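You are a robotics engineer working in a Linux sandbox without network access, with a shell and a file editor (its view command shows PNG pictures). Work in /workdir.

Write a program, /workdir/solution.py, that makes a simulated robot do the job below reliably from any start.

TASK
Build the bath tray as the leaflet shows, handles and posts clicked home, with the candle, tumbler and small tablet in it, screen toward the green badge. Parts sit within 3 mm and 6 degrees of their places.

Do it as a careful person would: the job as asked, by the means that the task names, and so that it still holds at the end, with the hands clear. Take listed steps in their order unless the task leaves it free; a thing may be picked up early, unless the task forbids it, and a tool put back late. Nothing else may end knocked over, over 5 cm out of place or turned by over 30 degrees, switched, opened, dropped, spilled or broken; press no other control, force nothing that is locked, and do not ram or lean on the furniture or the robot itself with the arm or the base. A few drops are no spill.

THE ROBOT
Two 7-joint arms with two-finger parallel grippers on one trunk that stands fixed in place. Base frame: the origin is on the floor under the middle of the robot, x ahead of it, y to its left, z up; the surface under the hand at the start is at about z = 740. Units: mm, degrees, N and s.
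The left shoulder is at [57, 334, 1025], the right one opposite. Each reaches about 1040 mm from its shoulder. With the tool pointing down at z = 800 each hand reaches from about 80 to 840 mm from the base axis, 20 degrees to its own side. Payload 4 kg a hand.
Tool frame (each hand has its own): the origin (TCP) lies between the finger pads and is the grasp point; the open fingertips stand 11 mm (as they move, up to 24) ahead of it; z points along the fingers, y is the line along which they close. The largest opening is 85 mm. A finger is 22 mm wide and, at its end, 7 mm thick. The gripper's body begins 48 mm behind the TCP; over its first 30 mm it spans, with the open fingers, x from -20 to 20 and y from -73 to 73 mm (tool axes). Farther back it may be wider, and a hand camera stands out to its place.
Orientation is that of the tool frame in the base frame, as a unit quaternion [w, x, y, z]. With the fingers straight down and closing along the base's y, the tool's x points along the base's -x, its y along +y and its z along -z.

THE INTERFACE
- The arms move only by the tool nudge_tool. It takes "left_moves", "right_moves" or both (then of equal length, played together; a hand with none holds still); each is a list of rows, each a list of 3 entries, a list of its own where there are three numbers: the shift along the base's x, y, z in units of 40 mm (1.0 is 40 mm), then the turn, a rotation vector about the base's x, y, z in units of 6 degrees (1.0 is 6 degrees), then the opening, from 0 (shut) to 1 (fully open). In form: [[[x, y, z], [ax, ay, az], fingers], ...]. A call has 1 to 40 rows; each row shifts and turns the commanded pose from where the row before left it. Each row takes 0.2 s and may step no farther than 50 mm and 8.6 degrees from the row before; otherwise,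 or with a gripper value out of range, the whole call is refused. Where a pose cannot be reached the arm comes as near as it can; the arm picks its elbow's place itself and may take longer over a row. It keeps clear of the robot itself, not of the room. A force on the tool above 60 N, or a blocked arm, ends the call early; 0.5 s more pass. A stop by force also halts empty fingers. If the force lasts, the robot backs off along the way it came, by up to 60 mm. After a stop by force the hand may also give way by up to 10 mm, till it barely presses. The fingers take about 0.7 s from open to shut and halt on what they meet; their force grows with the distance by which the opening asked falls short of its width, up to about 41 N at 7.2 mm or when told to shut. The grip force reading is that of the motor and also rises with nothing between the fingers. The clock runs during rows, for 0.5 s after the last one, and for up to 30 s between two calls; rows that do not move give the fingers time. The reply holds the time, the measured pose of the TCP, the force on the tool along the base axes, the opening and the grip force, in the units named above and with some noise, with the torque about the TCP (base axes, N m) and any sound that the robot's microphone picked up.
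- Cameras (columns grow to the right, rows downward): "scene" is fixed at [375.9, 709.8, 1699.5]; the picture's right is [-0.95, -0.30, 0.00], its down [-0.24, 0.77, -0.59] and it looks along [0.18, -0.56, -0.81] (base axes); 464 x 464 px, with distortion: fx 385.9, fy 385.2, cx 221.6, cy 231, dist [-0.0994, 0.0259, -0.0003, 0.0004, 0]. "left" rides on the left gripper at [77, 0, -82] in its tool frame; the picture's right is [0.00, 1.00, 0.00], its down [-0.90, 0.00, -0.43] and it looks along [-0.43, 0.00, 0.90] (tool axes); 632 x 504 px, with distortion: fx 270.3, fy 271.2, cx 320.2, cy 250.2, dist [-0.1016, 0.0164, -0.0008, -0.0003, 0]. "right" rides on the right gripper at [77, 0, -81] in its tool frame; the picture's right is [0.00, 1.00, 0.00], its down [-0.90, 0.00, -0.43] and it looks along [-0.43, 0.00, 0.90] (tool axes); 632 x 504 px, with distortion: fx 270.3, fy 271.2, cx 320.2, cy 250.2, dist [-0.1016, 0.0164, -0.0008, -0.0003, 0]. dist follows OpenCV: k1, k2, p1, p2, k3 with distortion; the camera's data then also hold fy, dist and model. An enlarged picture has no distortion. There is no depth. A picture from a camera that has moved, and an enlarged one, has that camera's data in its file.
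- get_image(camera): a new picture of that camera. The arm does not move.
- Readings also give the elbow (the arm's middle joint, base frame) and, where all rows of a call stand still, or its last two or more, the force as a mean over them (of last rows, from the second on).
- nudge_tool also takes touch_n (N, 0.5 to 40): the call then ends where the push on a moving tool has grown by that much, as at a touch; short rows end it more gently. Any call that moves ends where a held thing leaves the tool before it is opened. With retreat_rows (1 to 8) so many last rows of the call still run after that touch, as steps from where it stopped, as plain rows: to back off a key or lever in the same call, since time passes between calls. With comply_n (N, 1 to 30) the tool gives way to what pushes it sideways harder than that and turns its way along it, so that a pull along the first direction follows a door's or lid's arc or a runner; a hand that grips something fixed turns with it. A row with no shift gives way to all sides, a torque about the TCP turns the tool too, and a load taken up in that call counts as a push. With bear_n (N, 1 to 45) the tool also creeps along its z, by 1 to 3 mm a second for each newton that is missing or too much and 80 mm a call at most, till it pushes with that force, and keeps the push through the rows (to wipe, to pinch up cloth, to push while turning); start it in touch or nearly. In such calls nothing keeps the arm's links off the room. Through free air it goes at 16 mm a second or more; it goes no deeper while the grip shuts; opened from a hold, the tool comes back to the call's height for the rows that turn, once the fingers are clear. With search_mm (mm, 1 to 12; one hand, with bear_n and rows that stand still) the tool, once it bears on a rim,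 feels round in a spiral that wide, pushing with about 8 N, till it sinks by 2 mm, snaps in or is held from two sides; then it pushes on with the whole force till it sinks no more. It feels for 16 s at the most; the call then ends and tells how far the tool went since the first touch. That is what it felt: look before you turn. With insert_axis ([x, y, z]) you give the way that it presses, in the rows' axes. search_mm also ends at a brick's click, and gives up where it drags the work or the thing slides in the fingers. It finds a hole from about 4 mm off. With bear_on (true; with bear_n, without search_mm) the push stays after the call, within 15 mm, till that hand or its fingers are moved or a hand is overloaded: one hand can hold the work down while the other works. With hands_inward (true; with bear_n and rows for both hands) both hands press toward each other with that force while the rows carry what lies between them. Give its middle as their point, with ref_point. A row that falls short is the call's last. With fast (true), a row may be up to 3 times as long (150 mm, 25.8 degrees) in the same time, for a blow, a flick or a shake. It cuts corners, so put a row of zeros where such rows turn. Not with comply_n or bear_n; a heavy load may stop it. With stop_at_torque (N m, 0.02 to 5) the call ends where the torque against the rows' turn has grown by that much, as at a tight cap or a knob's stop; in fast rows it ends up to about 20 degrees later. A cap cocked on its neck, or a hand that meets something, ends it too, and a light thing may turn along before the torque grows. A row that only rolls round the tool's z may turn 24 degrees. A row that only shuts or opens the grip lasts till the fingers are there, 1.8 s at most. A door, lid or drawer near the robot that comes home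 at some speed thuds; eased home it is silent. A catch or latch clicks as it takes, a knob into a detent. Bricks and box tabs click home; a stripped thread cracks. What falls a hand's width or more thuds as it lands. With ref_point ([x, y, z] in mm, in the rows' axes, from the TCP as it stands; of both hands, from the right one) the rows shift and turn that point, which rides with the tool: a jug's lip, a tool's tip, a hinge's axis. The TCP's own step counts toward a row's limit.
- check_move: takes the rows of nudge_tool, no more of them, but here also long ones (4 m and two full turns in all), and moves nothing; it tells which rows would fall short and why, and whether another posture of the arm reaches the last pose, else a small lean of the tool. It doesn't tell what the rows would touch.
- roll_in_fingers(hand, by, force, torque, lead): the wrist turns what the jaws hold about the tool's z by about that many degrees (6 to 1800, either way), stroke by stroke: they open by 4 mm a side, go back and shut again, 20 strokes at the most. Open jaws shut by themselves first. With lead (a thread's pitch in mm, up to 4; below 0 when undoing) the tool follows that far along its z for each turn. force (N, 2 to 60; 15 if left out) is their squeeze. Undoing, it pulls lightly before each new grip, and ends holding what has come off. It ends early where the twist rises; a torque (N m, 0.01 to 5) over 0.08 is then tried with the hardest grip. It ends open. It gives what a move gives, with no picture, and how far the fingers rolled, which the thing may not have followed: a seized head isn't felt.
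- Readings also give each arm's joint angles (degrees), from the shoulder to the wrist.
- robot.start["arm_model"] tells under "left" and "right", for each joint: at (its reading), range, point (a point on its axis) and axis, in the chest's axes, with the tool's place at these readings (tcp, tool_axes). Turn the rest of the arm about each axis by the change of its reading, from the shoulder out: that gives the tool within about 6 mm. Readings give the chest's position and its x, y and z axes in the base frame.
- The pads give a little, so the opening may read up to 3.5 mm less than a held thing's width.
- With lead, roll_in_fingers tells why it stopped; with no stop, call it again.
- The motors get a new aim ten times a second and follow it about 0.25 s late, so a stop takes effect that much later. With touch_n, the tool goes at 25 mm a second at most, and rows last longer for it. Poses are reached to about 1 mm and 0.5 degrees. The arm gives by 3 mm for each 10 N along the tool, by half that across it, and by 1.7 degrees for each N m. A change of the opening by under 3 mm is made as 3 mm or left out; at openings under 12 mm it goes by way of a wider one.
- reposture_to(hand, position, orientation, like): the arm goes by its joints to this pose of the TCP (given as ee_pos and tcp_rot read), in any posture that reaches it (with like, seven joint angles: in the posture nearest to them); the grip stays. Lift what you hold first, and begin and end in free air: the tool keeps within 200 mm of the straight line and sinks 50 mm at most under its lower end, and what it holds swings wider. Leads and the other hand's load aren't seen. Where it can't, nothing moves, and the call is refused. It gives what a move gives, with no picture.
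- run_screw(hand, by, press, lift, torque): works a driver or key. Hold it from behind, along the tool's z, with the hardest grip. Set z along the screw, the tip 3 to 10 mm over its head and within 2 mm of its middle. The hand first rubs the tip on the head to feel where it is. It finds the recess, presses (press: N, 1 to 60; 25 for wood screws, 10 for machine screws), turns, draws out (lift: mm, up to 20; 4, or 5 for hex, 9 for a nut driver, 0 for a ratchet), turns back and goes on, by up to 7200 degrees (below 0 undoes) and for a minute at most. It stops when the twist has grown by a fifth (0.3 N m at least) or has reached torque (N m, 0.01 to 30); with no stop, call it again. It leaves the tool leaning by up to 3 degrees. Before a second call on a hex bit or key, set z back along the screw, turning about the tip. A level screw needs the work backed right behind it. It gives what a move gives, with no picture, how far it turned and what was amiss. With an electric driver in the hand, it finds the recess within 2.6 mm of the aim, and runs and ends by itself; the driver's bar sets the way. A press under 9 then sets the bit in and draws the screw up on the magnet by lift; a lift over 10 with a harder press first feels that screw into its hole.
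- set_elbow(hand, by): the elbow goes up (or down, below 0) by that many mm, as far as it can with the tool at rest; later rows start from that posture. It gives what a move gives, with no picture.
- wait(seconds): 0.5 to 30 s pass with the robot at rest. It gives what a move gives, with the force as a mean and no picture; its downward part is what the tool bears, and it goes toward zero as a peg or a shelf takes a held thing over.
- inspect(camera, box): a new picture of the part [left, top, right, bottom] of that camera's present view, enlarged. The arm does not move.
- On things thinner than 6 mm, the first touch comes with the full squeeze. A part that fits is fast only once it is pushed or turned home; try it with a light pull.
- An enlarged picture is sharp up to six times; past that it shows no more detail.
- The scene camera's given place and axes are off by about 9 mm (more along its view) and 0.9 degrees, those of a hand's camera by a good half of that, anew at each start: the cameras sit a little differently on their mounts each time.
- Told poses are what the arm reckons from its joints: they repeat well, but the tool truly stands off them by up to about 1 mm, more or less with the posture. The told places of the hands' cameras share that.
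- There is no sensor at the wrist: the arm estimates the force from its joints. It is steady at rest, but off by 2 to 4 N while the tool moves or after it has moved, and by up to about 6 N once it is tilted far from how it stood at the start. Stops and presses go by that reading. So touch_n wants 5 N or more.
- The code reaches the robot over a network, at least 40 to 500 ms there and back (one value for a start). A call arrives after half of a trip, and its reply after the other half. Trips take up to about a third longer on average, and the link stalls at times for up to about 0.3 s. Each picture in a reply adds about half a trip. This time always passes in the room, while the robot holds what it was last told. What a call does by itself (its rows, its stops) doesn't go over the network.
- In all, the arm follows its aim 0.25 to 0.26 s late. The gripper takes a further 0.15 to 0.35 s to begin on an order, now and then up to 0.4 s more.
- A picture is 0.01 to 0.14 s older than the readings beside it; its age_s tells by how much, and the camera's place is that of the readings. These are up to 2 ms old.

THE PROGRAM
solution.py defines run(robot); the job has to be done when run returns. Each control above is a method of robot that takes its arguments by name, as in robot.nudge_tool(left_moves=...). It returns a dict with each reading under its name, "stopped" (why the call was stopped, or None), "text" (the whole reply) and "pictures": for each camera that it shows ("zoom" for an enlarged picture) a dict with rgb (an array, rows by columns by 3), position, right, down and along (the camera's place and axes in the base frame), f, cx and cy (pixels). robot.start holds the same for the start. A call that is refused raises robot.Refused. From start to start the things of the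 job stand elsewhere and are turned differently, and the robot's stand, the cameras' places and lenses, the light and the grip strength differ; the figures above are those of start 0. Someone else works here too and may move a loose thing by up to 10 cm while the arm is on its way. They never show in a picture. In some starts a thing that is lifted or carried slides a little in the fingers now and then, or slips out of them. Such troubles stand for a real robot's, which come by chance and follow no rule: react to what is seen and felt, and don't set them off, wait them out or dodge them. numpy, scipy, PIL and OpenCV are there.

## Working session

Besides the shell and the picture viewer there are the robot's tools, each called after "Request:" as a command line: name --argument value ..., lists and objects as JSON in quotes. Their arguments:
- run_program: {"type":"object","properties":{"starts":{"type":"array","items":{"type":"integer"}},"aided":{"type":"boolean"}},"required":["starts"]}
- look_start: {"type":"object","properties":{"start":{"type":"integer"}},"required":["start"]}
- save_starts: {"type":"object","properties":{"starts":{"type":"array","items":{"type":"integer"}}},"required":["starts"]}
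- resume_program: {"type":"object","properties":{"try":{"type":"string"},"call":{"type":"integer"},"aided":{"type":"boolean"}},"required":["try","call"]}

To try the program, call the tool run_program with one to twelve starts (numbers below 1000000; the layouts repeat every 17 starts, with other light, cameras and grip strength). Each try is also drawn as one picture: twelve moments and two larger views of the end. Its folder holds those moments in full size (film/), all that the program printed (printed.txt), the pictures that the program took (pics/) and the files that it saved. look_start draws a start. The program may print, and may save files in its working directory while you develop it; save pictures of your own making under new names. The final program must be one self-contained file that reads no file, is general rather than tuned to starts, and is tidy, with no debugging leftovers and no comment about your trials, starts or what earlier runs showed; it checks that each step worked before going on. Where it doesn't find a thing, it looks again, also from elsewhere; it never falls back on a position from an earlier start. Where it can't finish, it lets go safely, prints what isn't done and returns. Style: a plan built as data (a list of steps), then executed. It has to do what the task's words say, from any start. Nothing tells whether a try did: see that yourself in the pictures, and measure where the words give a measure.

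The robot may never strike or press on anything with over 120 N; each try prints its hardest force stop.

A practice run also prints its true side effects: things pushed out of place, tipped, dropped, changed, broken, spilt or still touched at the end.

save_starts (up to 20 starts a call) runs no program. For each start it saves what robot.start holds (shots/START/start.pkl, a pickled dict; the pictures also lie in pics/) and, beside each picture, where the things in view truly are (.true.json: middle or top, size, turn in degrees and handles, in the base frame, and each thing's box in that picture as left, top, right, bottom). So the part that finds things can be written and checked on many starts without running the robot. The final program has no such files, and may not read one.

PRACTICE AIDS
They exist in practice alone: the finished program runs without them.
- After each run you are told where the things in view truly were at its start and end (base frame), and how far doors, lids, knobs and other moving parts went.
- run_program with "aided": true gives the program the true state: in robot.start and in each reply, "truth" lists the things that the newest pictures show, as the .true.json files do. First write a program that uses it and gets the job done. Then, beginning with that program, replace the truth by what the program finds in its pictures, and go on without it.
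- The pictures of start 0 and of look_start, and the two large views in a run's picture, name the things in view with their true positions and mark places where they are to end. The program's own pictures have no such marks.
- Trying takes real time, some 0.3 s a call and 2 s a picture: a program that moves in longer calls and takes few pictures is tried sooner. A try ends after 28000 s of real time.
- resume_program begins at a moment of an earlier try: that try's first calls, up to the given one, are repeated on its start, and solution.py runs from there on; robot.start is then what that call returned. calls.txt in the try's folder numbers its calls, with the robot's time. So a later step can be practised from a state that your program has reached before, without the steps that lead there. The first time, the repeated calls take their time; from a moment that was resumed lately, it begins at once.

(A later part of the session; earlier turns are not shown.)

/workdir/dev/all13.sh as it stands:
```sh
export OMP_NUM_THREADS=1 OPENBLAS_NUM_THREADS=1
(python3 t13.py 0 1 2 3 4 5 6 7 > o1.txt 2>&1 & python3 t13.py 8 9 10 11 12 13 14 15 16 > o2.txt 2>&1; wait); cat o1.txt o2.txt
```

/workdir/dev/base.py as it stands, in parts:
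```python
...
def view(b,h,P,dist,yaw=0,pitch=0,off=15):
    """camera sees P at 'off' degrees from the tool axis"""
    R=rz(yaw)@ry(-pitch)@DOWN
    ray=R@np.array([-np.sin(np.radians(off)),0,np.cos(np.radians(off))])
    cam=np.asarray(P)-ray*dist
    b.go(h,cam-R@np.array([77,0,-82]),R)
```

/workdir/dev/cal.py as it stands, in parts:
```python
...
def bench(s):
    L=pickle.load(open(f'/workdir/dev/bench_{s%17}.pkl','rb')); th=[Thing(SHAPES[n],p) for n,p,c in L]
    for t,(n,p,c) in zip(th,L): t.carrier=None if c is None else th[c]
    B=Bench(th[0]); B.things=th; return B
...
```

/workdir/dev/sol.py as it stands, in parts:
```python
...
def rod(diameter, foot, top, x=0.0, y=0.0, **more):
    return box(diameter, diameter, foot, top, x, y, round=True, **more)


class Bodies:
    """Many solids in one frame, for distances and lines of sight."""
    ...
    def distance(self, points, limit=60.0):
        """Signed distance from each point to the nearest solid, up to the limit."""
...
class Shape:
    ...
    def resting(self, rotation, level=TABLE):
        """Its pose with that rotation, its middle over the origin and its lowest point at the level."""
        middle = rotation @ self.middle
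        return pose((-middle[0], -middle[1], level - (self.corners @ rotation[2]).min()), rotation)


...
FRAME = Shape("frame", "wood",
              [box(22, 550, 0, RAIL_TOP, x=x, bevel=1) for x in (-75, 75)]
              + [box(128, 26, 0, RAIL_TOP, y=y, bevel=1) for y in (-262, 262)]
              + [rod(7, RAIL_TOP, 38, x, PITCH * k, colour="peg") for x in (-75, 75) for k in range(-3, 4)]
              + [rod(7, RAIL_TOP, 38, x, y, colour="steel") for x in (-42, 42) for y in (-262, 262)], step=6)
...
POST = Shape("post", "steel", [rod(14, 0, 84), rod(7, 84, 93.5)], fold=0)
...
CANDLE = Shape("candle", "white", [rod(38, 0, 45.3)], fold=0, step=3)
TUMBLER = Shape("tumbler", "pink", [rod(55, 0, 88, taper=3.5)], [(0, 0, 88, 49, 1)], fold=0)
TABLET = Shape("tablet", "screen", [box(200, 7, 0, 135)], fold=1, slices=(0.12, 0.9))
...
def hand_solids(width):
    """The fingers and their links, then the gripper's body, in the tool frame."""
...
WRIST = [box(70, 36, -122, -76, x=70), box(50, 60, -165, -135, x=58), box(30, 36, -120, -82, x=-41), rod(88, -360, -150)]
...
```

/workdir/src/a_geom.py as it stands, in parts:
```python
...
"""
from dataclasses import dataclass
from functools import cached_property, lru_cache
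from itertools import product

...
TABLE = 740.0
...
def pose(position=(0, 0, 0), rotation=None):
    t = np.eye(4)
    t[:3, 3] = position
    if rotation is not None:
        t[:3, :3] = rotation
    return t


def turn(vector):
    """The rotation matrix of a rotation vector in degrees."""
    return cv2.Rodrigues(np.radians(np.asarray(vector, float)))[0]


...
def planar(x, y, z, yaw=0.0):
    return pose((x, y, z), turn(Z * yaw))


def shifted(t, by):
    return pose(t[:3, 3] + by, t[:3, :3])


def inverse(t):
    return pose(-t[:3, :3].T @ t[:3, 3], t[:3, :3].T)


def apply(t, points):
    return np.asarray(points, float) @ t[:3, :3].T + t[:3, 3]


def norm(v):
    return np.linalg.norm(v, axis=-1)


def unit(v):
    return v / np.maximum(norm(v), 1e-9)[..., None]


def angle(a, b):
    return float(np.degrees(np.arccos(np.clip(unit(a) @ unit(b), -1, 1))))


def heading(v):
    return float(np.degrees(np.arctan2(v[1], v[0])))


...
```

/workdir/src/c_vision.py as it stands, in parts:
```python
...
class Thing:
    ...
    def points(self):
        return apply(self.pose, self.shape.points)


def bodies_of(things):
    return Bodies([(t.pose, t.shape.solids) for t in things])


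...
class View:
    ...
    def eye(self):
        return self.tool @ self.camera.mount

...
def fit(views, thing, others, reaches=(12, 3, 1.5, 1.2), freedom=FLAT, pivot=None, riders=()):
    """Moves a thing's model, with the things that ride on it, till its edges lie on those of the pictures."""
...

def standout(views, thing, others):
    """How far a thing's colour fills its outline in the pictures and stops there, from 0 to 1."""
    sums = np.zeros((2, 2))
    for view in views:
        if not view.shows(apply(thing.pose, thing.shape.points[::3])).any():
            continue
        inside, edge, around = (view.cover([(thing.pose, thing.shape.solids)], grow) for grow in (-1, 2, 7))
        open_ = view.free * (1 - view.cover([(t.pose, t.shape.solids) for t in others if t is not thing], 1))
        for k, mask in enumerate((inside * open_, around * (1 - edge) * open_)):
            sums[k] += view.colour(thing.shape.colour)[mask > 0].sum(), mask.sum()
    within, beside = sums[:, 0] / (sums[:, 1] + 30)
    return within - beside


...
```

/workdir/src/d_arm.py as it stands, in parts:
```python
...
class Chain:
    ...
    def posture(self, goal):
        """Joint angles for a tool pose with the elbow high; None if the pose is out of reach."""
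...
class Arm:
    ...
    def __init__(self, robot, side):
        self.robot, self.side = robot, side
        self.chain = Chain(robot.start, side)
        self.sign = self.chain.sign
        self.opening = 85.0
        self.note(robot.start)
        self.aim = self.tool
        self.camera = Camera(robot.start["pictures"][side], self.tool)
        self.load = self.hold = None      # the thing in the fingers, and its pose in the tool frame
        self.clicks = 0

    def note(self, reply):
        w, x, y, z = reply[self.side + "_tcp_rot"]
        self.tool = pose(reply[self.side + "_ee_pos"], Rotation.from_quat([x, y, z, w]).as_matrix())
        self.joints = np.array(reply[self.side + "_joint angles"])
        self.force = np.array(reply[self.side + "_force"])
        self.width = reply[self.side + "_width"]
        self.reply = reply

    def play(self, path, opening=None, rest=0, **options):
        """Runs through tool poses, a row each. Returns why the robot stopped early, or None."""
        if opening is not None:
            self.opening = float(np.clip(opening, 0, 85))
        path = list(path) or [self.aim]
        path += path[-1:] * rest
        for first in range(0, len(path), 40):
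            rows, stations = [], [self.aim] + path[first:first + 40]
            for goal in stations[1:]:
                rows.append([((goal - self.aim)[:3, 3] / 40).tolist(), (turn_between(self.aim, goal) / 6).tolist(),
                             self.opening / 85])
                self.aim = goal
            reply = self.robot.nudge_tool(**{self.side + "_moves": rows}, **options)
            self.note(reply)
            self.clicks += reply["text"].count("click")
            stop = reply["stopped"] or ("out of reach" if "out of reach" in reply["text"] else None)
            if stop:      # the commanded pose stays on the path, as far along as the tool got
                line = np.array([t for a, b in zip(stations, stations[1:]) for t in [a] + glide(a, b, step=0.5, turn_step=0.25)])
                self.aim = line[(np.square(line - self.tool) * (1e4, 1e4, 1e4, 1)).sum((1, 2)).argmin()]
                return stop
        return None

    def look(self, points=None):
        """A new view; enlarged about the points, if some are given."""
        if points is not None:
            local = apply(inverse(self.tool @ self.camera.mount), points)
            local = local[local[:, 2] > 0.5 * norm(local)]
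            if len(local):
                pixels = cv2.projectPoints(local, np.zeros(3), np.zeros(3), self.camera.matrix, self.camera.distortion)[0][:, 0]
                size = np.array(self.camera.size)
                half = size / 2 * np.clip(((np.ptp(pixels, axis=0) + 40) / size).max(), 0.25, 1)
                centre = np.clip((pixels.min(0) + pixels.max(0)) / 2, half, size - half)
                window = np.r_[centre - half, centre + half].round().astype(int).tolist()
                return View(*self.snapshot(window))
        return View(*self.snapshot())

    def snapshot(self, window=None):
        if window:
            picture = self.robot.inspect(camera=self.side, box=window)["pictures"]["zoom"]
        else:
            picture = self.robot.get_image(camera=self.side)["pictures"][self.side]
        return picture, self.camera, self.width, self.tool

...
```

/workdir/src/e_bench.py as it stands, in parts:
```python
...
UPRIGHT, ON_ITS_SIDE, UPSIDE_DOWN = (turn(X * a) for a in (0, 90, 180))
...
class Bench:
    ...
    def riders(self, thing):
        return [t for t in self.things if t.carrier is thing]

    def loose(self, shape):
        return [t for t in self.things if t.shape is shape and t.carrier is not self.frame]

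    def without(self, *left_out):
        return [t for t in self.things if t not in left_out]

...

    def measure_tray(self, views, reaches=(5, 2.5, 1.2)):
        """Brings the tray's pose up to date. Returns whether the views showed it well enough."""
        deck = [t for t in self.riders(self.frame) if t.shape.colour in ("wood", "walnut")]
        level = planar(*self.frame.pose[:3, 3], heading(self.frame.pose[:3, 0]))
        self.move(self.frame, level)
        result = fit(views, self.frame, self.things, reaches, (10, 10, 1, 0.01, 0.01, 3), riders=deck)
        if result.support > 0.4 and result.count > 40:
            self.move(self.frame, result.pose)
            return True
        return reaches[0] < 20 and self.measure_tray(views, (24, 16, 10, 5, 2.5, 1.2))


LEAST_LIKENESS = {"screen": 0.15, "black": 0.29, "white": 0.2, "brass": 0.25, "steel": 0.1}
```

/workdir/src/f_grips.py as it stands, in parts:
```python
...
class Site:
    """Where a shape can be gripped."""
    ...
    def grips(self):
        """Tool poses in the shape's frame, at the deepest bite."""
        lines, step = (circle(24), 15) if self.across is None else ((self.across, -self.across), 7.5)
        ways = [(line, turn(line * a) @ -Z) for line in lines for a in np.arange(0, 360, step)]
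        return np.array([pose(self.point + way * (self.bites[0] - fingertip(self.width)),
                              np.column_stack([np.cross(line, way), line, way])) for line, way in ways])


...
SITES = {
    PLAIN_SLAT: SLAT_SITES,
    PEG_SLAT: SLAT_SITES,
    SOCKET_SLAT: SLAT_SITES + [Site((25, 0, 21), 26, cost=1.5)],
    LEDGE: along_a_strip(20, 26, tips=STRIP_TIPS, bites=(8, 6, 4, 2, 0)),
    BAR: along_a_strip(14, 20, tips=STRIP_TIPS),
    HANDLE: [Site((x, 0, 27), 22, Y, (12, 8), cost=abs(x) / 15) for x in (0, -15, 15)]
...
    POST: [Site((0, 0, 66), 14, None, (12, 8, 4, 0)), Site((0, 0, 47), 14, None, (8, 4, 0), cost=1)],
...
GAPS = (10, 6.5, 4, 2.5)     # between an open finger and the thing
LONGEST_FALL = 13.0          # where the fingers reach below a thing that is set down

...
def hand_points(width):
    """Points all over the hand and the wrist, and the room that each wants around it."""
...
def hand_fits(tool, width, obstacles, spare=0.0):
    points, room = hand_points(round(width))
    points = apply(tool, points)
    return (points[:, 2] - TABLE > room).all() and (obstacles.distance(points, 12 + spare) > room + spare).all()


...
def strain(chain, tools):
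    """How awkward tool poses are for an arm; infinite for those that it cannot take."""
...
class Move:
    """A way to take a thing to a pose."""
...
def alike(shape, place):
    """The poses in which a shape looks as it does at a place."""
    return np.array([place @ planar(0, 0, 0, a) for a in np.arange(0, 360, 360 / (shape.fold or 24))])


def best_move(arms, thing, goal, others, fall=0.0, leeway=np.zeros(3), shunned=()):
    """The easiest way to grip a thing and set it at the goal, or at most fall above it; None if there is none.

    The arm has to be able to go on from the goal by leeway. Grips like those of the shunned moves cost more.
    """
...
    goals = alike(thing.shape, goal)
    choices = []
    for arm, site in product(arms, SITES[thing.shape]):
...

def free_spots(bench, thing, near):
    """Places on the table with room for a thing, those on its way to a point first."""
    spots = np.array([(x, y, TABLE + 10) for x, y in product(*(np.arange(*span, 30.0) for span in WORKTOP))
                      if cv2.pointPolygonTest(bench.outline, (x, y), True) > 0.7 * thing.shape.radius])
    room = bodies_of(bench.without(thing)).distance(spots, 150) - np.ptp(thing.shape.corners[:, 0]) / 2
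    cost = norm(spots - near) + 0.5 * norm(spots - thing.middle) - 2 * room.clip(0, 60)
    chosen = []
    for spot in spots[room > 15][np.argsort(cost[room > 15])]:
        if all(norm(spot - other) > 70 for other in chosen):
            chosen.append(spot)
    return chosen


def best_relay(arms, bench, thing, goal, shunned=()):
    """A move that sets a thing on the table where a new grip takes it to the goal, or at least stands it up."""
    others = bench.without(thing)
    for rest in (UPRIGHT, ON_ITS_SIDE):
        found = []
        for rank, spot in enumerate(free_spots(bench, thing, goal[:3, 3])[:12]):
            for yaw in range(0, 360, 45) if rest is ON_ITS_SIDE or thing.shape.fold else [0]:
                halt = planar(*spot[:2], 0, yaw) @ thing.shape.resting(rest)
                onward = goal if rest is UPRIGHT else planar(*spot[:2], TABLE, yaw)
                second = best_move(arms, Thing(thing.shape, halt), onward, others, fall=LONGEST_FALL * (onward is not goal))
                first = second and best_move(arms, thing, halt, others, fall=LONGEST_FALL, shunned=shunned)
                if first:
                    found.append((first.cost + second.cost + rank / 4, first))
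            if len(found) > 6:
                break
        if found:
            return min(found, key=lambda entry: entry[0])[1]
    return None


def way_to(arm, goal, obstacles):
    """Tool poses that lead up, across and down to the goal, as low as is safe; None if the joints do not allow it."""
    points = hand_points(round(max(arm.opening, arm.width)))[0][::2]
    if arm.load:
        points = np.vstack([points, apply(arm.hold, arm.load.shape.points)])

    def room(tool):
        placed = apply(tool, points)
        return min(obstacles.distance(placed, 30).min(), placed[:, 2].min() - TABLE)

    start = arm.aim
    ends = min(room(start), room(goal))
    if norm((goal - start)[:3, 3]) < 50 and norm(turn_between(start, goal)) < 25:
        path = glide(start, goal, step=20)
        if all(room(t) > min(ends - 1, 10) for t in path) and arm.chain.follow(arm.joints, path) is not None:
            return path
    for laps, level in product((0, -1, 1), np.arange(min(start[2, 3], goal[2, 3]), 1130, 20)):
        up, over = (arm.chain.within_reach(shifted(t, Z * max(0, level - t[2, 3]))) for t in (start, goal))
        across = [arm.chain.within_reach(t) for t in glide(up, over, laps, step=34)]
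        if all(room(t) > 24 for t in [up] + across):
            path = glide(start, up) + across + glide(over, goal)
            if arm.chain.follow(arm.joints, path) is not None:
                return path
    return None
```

```bash
cd /workdir/dev && time bash all13.sh
```

```text
0 3s sla:l sla:rg6.5 sla:r sla:l sla:l7 sla:l sla:r han:l30x-42f12>r han:l30x42f12>l pos:l15 pos:r15 led:r bar:r hol:r dis:l can:l tum:l15 tab:r2t16
1 3s sla:r sla:l sla:r sla:l sla:r7 sla:l sla:r han:r30x-42f12>r han:r30x42f12>l pos:l pos:l15 led:r bar:r11t11 hol:r dis:r can:l tum:l15 tab:rt16
2 3s sla:l sla:r sla:r sla:l sla:l sla:l sla:r han:l30x-42f12>r han:l30x42f12>l pos:l pos:r15 led:r bar:r23 hol:r dis:l can:l15 tum:l15 tab:r7t22
3 3s sla:r sla:l sla:l sla:l sla:r sla:r sla:l han:l30x-42f12>l han:l30x-42f12>r pos:l pos:l led:r bar:r7t7 hol:lg2.5 dis:rg4 can:l tum:l tab:r7t22
4 9s sla:r sla:l sla:l sla:r sla:l sla:l15 sla:l han:lx-42f11>FAIL han:r30x-42f12>r pos:l pos:l15 led:r7t7 bar:r hol:l dis:r can:l tum:l tab:r2t16
5 2s sla:l sla:r30x25 sla:l sla:l sla:r sla:r sla:l han:l30x-42f12>l han:l30x-42f12>r pos:l pos:l led:r8 bar:r8 hol:l dis:r can:l tum:l tab:l18t22
6 2s sla:l sla:r30x25 sla:r sla:l sla:l sla:l sla:r han:r30x42f12>r han:l30x42f12>l pos:l pos:l led:r bar:r hol:r dis:l can:l15 tum:l15 tab:r7t22
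7 2s sla:r sla:l sla:l sla:r sla:l sla:l15 sla:l han:l han:l30x-42f12>r pos:r pos:l led:r bar:r hol:l dis:r can:l15 tum:l tab:r7t22
8 3s sla:l sla:r sla:r sla:l sla:l sla:l sla:r han:r30x-42f12>r han:l30x42f12>l pos:l pos:l15 led:r bar:r7g2.5 hol:r dis:l can:l15 tum:l15 tab:r7t22
9 3s sla:l sla:r sla:r sla:l sla:l sla:l sla:r han:r30x-42f12>r han:r30x42f12>l pos:l15 pos:rg6.5 led:r39t11x-60 bar:r hol:r dis:l can:l tum:l15 tab:r2t16
10 1s sla:l sla:r sla:r sla:l sla:l sla:l sla:r han:l30x-42f12>r han:FAIL pos:l15 pos:r led:rx20g2.5 bar:r hol:r dis:l can:l tum:l15 tab:r1t16
11 3s sla:l sla:r sla:r sla:l sla:l sla:l sla:r han:r30x42f12>r han:r30x42f12>l pos:l pos:l led:r bar:r15 hol:r dis:l can:l tum:l15 tab:r1t16
12 6s sla:l sla:r sla:r sla:l sla:l8 sla:l sla:l han:l han:lx-42f11>FAIL pos:l pos:l led:r bar:r22 hol:r dis:l can:l tum:l tab:l11t22
13 3s sla:l sla:r sla:r sla:l sla:l sla:l sla:r han:l30x-42f12>r han:r30x42f12>l pos:l15 pos:r15 led:r bar:r7t7 hol:r dis:l can:l15 tum:l15 tab:r1t16
14 2s sla:l sla:r sla:r sla:l sla:l8 sla:l sla:l han:l30x-42f12>r han:l30x-42f12>l pos:l pos:l led:r bar:r8 hol:l dis:l can:l tum:l tab:r1t16
real	0m26.374s
user	0m48.401s
sys	0m0.391s
```

```bash
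cd /workdir
python3 - <<'E'
def sub(f,a,b,n=1):
    s=open(f).read(); assert a in s,(f,a); open(f,'w').write(s.replace(a,b,n))
def between(f,a,b,new):
    s=open(f).read(); i=s.index(a); j=s.index(b,i); open(f,'w').write(s[:i]+new+s[j:])
f='src/f_grips.py'
sub(f,"turn(line * a) @ -Z) for line","turn(line * a) @ (X if line[2] else -Z)) for line")
sub(f,"""            + [Site((x, 0, z), 21.6, X, (6, 4), cost=3 - z / 4) for x in (-42, 42) for z in (5, 3, 1.5, 0)],""",
"""            + [Site((x, 0, 16.5), 33, Z, (8, 5, 2)) for x in (-42, 42)]
            + [Site((x, 0, 20), 22, Y, (10, 6), cost=3) for x in (-42, 42)],""")
sub(f,"LONGEST_FALL = 13.0 ","LONGEST_FALL = 4.0  ")
between(f,"def best_move(","def free_spots(",'''def moves(arms, thing, goal, others, fall=0.0, leeway=np.zeros(3), shunned=()):
    """The ways to grip a thing and set it at the goal, or at most fall above it, the easiest first.

    The arm has to be able to go on from the goal by leeway. Grips like those of the shunned moves cost more.
    """
    obstacles, own = bodies_of(others), thing.shape.bodies
    goals = [goal] if goal is thing.pose else alike(thing.shape, goal)
    choices = []
    for arm, site in product(arms, SITES[thing.shape]):
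        ends = np.array(goals)[:, None] @ site.grips
        at_goal = np.maximum(strain(arm.chain, ends), strain(arm.chain, pose(leeway) @ ends))
        tried = sum(2 * (norm((site.grips - m.grip)[:, :3, 3]) < 10) * (site.grips[:, :3, 0] @ m.grip[:3, 0] > 0.9)
                    for m in shunned)
        for by in site.tips:
            hinge = pose(-Y * np.sign(by) * site.width / 2)
            tip = hinge @ pose(rotation=turn(X * by)) @ inverse(hinge)
            tipping = 0 if thing.shape is TABLET else abs(by) * site.width / 100
            cost = at_goal + strain(arm.chain, thing.pose @ tip @ site.grips) + site.cost + tipping + tried
            if not by or (thing.pose[2, 2] > 0.8 and goal is not thing.pose):
                choices += [(cost[i, j], arm, site, tip, site.grips[j], goals[i]) for i, j in np.argwhere(np.isfinite(cost))]
    known = {}

    def checked(test, tool, *more):
        key = (test, tool.round(2).tobytes(), *more[:1])
        if key not in known:
            known[key] = test(tool, *more)
        return known[key]

    def spares_it(grip, width):
        return own.distance(apply(grip, hand_points(round(width + 4))[0]), 5).min() > 1.2

    def lacks(tool, width):
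        points, room = hand_points(round(width))
        return max(0.0, (TABLE + room + 0.1 - apply(tool, points)[:, 2]).max())

    for cost, arm, site, tip, deepest, end in sorted(choices, key=lambda choice: choice[0]):
        for bite in site.bites:
            grip = deepest @ pose(Z * (bite - site.bites[0]))
            lift = checked(lacks, end @ grip, site.width)
            move = Move(arm, thing, site, tip, grip, 0, shifted(end, Z * lift), cost + lift / 4)
            entry, grasp = move.grasp()
            if lift > fall or checked(lacks, grasp, site.width) or not checked(spares_it, grip, site.width):
                continue
            move.gap = checked(widest_gap, entry, site.width, obstacles)
            if move.gap and checked(widest_gap, move.goal @ grip, site.width, obstacles):
                if all(checked(arm.chain.posture, t) is not None for t in (entry, move.goal @ grip)):
                    yield move
                break


def best_move(*args, **more):
    return next(moves(*args, **more), None)


''')
between(f,"def best_relay(","def way_to(",'''def hands_clear(first, second):
    """Whether either of two hands can come and go, open, while the other holds the thing."""
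    for still, moving in ((first, second), (second, first)):
        hand = Bodies([(still.grip, hand_solids(still.site.width) + WRIST)])
        points = hand_points(round(min(moving.site.width + 2 * GAPS[1], 85)))[0]
        if any(hand.distance(apply(moving.grip, points - Z * back), 12).min() < 9 for back in (0, 15, 35)):
            return False
    return True


def best_handover(arms, bench, thing, goal, shunned=()):
    """Two moves: one hand holds a thing out, turned, and the other takes it on to the goal."""
    others, placed = bench.without(thing), Thing(thing.shape, goal)
    obstacles, pairs = bodies_of(others), []
    for giver, taker in (arms, arms[::-1]):
        for first, second in product(islice(moves([giver], thing, thing.pose, others, shunned=shunned), 80),
                                     islice(moves([taker], placed, goal, others), 80)):
            spread = angle(first.grip[:3, 2], second.grip[:3, 2])
            if 50 < spread < 140:
                pairs.append(((first.cost + second.cost) / 2 + (spread / 64) ** 2, first, second))
    spots = free_spots(bench, thing, MEETING)[:8] + [MEETING]
    found = []
    for cost, first, second in sorted(pairs, key=lambda pair: pair[0]):
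        if not hands_clear(first, second):
            continue
        a, b = first.grip[:3, 2], second.grip[:3, 2]
        up, left = -unit(a + b), unit(b - a) * first.arm.sign
        rest = thing.shape.resting(np.array([np.cross(left, up), left, up]))
        halts = np.array([planar(*spot[:2], height, yaw) @ rest
                          for spot, height, yaw in product(spots, range(50, 200, 25), range(-45, 46, 15))])
        costs = sum(strain(m.arm.chain, halts @ m.grip @ pose(-Z * back)) for m in (first, second) for back in (0, STANDOFF))
        costs = costs / 2 + halts[:, 2, 3] / 50
        for k in np.argsort(costs)[:np.isfinite(costs).sum()]:
            if obstacles.distance(apply(halts[k], thing.shape.points)).min() > 25 and all(
                    hand_fits(halts[k] @ m.grip, m.site.width + 20, obstacles, 20)
                    and m.arm.chain.posture(halts[k] @ m.grip) is not None for m in (first, second)):
                found.append((cost + costs[k], [replace(first, goal=halts[k]), replace(second, thing=thing, gap=GAPS[1])]))
                break
        if len(found) > 30:
            break
    return min(found, key=lambda entry: entry[0])[1] if found else None


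def best_relay(arms, bench, thing, goal, shunned=()):
    """A move that sets a thing on the table where a new grip takes it to the goal, or else just into the open."""
    others = bench.without(thing)
    up = np.eye(3)[np.abs(thing.pose[2, :3]).argmax()]
    as_it_lies = Rotation.align_vectors([Z], [up * np.sign(up @ thing.pose[2, :3])])[0].as_matrix()
    for rest in (UPRIGHT, as_it_lies):
        found = []
        for rank, spot in enumerate(free_spots(bench, thing, goal[:3, 3])[:12]):
            for yaw in range(0, 360, 45) if rest is not UPRIGHT or thing.shape.fold else [0]:
                halt = planar(*spot[:2], 0, yaw) @ thing.shape.resting(rest)
                first = best_move(arms, thing, halt, others, fall=LONGEST_FALL, shunned=shunned)
                second = first and (first if rest is not UPRIGHT else best_move(arms, Thing(thing.shape, halt), goal, others))
                if second:
                    found.append((first.cost + second.cost + rank / 4, [first]))
            if len(found) > 6 or (rank > 2 and not found):
                break
        if found:
            return min(found, key=lambda entry: entry[0])[1]
    return None


''')
sub(f,"LONGEST_FALL = 4.0           # where the fingers reach below a thing that is set down\n","""LONGEST_FALL = 4.0           # where the fingers reach below a thing that is set down
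MEETING = np.array([520, 0, TABLE + 10])     # about where one hand passes a thing to the other
STANDOFF = 100.0             # from how far the second hand then comes in straight
""")
sub(f,"def way_to(arm, goal, obstacles):","def way_to(arm, goal, things):")
sub(f,'''as low as is safe; None if the joints do not allow it."""''','''as low as is safe; None if the joints do not allow it.

    A long way keeps above all places to which someone may have moved a tall thing.
    """
    placed = [(t.pose, t.shape.solids) for t in things]
    obstacles = Bodies(placed)''')
sub(f,"""    for laps, level in product(""","""    obstacles = Bodies(placed + [(pose(t.middle * (1, 1, 0)), [rod(240, TABLE, t.points[:, 2].max() - 14)])
                                 for t in things if t.shape in (TUMBLER, POST, CANDLE) and not t.fitted])
    for laps, level in product(""")
f='src/a_geom.py'
sub(f,"from dataclasses import dataclass","from dataclasses import dataclass, replace")
sub(f,"from itertools import product","from itertools import islice, product")
f='src/c_vision.py'
sub(f,'''        return apply(self.pose, self.shape.points)
''','''        return apply(self.pose, self.shape.points)

    @property
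    def fitted(self):
        return self.carrier is not None and self.carrier.shape is FRAME
''')
sub(f,'''def standout(''','''def refit(views, thing, others, freedom, pivot=None):
    """Fits a thing about where it is thought to be; farther off only if that suits the pictures clearly better."""
    best = None
    for reaches, scale in (((3, 1.5, 1.2), 0.3), ((10, 3, 1.5, 1.2), 1), ((28, 10, 3, 1.5, 1.2), 2.5)):
        result = fit(views, thing, others, reaches, np.multiply(freedom, scale), pivot)
        if best is None or (result.support > best.support + 0.08 and result.count > best.count / 2):
            best = result
        if best.support > 0.92:
            break
    return best


def standout(''')
f='src/d_arm.py'
sub(f,"""        self.opening = 85.0
        self.note""","""        self.opening = 85.0
        self.snaps = 0                    # how often something was heard to click home
        self.note""")
sub(f,"        self.clicks = 0\n","")
sub(f,"        self.reply = reply\n","""        self.listen(reply)

    def listen(self, reply):
        self.snaps += any("heard" in line and ("snap" in line or "click" in line) for line in reply["text"].splitlines())
""")
sub(f,"""            self.clicks += reply["text"].count("click")\n""","")
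sub(f,"""        if window:
            picture = self.robot.inspect(camera=self.side, box=window)["pictures"]["zoom"]
        else:
            picture = self.robot.get_image(camera=self.side)["pictures"][self.side]
        return picture, self.camera""","""        reply = self.robot.inspect(camera=self.side, box=window) if window else self.robot.get_image(camera=self.side)
        self.listen(reply)
        return reply["pictures"]["zoom" if window else self.side], self.camera""")
sub(f,".max(), 0.25, 1)",".max(), 0.2, 1)")
f='src/e_bench.py'
sub(f,"t.shape is shape and t.carrier is not self.frame]","t.shape is shape and not t.fitted]")
between(f,"    def measure_tray(","LEAST_LIKENESS = ",'''    def fit_tray(self, views, reaches, freedom):
        deck = [t for t in self.riders(self.frame) if t.shape.colour in ("wood", "walnut")]
        result = fit(views, self.frame, self.things, reaches, freedom, riders=deck)
        return result if result.support > 0.4 and result.count > 40 else None

    def measure_tray(self, views):
        """Brings the tray's pose up to date. Returns whether the views showed it well enough."""
        self.move(self.frame, planar(*self.frame.pose[:3, 3], heading(self.frame.pose[:3, 0])))
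        for reaches in ((5, 2.5, 1.2), (24, 16, 10, 5, 2.5, 1.2)):
            result = self.fit_tray(views, reaches, (10, 10, 1, 0.01, 0.01, 3))
            if result:
                self.move(self.frame, result.pose)
                return True
        return False

    def anchor(self, view):
        """Shifts a distant view's eye till it shows the tray where that is known to be. Returns whether it does."""
        result = self.fit_tray([view], (6, 2.5, 1.2), (3, 3, 3, 0.01, 0.01, 0.01))
        if result:
            view.tool = shifted(view.tool, (self.frame.pose - result.pose)[:3, 3])
        return result is not None


''')
E
grep -n "heard" runs/014_*/log.txt | sed 's/.*heard/heard/' | sort | uniq -c; python3 -c "import scipy; print(scipy.__version__); import sys; print(sys.version)"
```

```text
      4 heard: snap
      1 heard: thud stopped in row 6 (left hand): the held thing left the tool; the commanded pose is now the measured one
1.16.1
3.13.15 (main, Aug  5 2026, 12:25:43) [GCC 15.3.0]
```

```bash
cd /workdir && grep -n -B9 -A22 "thud" runs/014_*/log.txt | sed 's/runs.014_start//; s/.log.txt//; s/\.0\([],]\)/\1/g; s/, /,/g' | cut -c1-210; grep -h "stopped in" runs/014_*/log.txt | sed 's/.*stopped in row [0-9]*//' | cut -c1-260 | sed 's/[0-9.]\+/N/g' | sort | uniq -c
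```

```text
75-132-[109 227] CARRY_OUT plain slat (left)
75-133-[109 227] PICK left plain slat at [674,490,747] site (0,0,7.0) tilt 0 tip 0 gap 10 cost 0.2 to [513,122,768]
75-134-[110 232]   . l nud 19  [674.8,491.9,813.2] F [-2,1,1] w 63.9  
75-135-[111 232]   fit confirm plain slat sup 1.00 n 138 dbt 0.38 d [-0,0.2,0] r [0.2,0.1,-0] at [674.1,489.8,740]
75-136-[112 233]   . l nud 1  [674.1,489.7,800.8] F [-2,2,1] w 63.9  
75-137-[113 235]   . l nud 8 {'touch_n': 10} [673.9,489.6,764.3] F [-1,3,4] w 63.9  
75-138-[114 237]   . l nud 5  [673.9,489.6,764.4] F [-1,3,4] w 44.0  
75-139-[115 239]   . l nud 3  [673.8,489.8,788.3] F [2,4,0] w 44.0  
75-140-[115 239] INSERT 
75:141:[116 240]   . l nud 18  [643.2,419.9,888.6] F [-0,2,1] w 36.3 stopped in row 6 (left hand): the held thing left the tool; the commanded pose is now the measured one heard: thud stopped in row 6 (left han
75-142-[116 240] TROUBLE insert it slipped out of the fingers
75-143-[116 240] SEARCH 
75-144-[117 244]   . l nud 10  [667.5,419.5,959.6] F [-1,1,0] w 85.2  
75-145-[119 247]   . l nud 13  [573.5,433.6,959.7] F [1,-1,-0] w 85.2  
75-146-[121 253]   . l nud 24  [573.5,406.7,960.2] F [-1,2,1] w 85.2  
75-147-[122 253] TAKE_STOCK ['plain slat']
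75-148-[122 253]   fit measure_tray frame sup 0.70 n 1876 dbt 0.23 d [-0.1,0.4,-0.6] r [0,0,0.1] at [506,-9.1,739.9]
75-149-[122 253] TAKE_STOCK -> ['missing','last','plain slat',[688.3,490.6,747],[0,0,1]]
75-150-[122 253] PICK left plain slat at [688,491,747] site (0,0,7.0) tilt 0 tip 0 gap 10 cost 0.2 to [512,123,768]
75-151-[123 257]   . l nud 9  [688,490.6,814.7] F [-2,1,1] w 64.5  
75-152-[124 257]   fit confirm plain slat sup 0.99 n 138 dbt 0.39 d [-0.4,0.4,0.1] r [0.2,0.1,0] at [687.9,491.1,740.1]
75-153-[125 258]   . l nud 1  [687.5,491.4,801.6] F [-1,2,1] w 64.5  
75-154-[126 260]   . l nud 8 {'touch_n': 10} [687.9,490.9,764.4] F [-1,2,2] w 64.5  
75-155-[127 262]   . l nud 5  [687.8,491,764.4] F [-1,3,2] w 44.0  
75-156-[128 264]   . l nud 3  [688.2,490.8,788.7] F [-1,0,-1] w 44.0  
75-157-[128 264] INSERT 
75-158-[129 268]   . l nud 19  [511.8,122.6,825.1] F [-1,2,-0] w 44.0  
75-159-[130 268]   fit measure_load plain slat sup 0.95 n 114 dbt 0.35 d [0.2,-0.2,0.4] r [-0.1,0.1,0.1] at [512.1,122.7,801.1]
75-160-[130 268]   fit measure_tray frame sup 0.87 n 552 dbt 0.19 d [0.2,-1.1,0.1] r [0,-0,-0.1] at [506.2,-10.3,740]
75-161-[131 270]   . l nud 3  [512.1,122.6,812.3] F [0,2,0] w 44.0  
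75-162-[132 270]   fit measure_load plain slat sup 0.97 n 114 dbt 0.33 d [-0,-0,-0.1] r [0,0,0.1] at [512.4,122.7,788.2]
75-163-[132 270]   fit measure_tray frame sup 0.88 n 461 dbt 0.22 d [-0,-0.2,0.1] r [0,-0,-0] at [506.2,-10.4,740.2]
     26  (left hand): the force on the tool changed by as much as was asked; the commanded pose now lies on the row's line, as far along as the tool got
      1  (left hand): the held thing left the tool; the commanded pose is now the measured one
      2  (right hand): the force on the tool changed by as much as was asked; the commanded pose now lies on the row's line, as far along as the tool got
```

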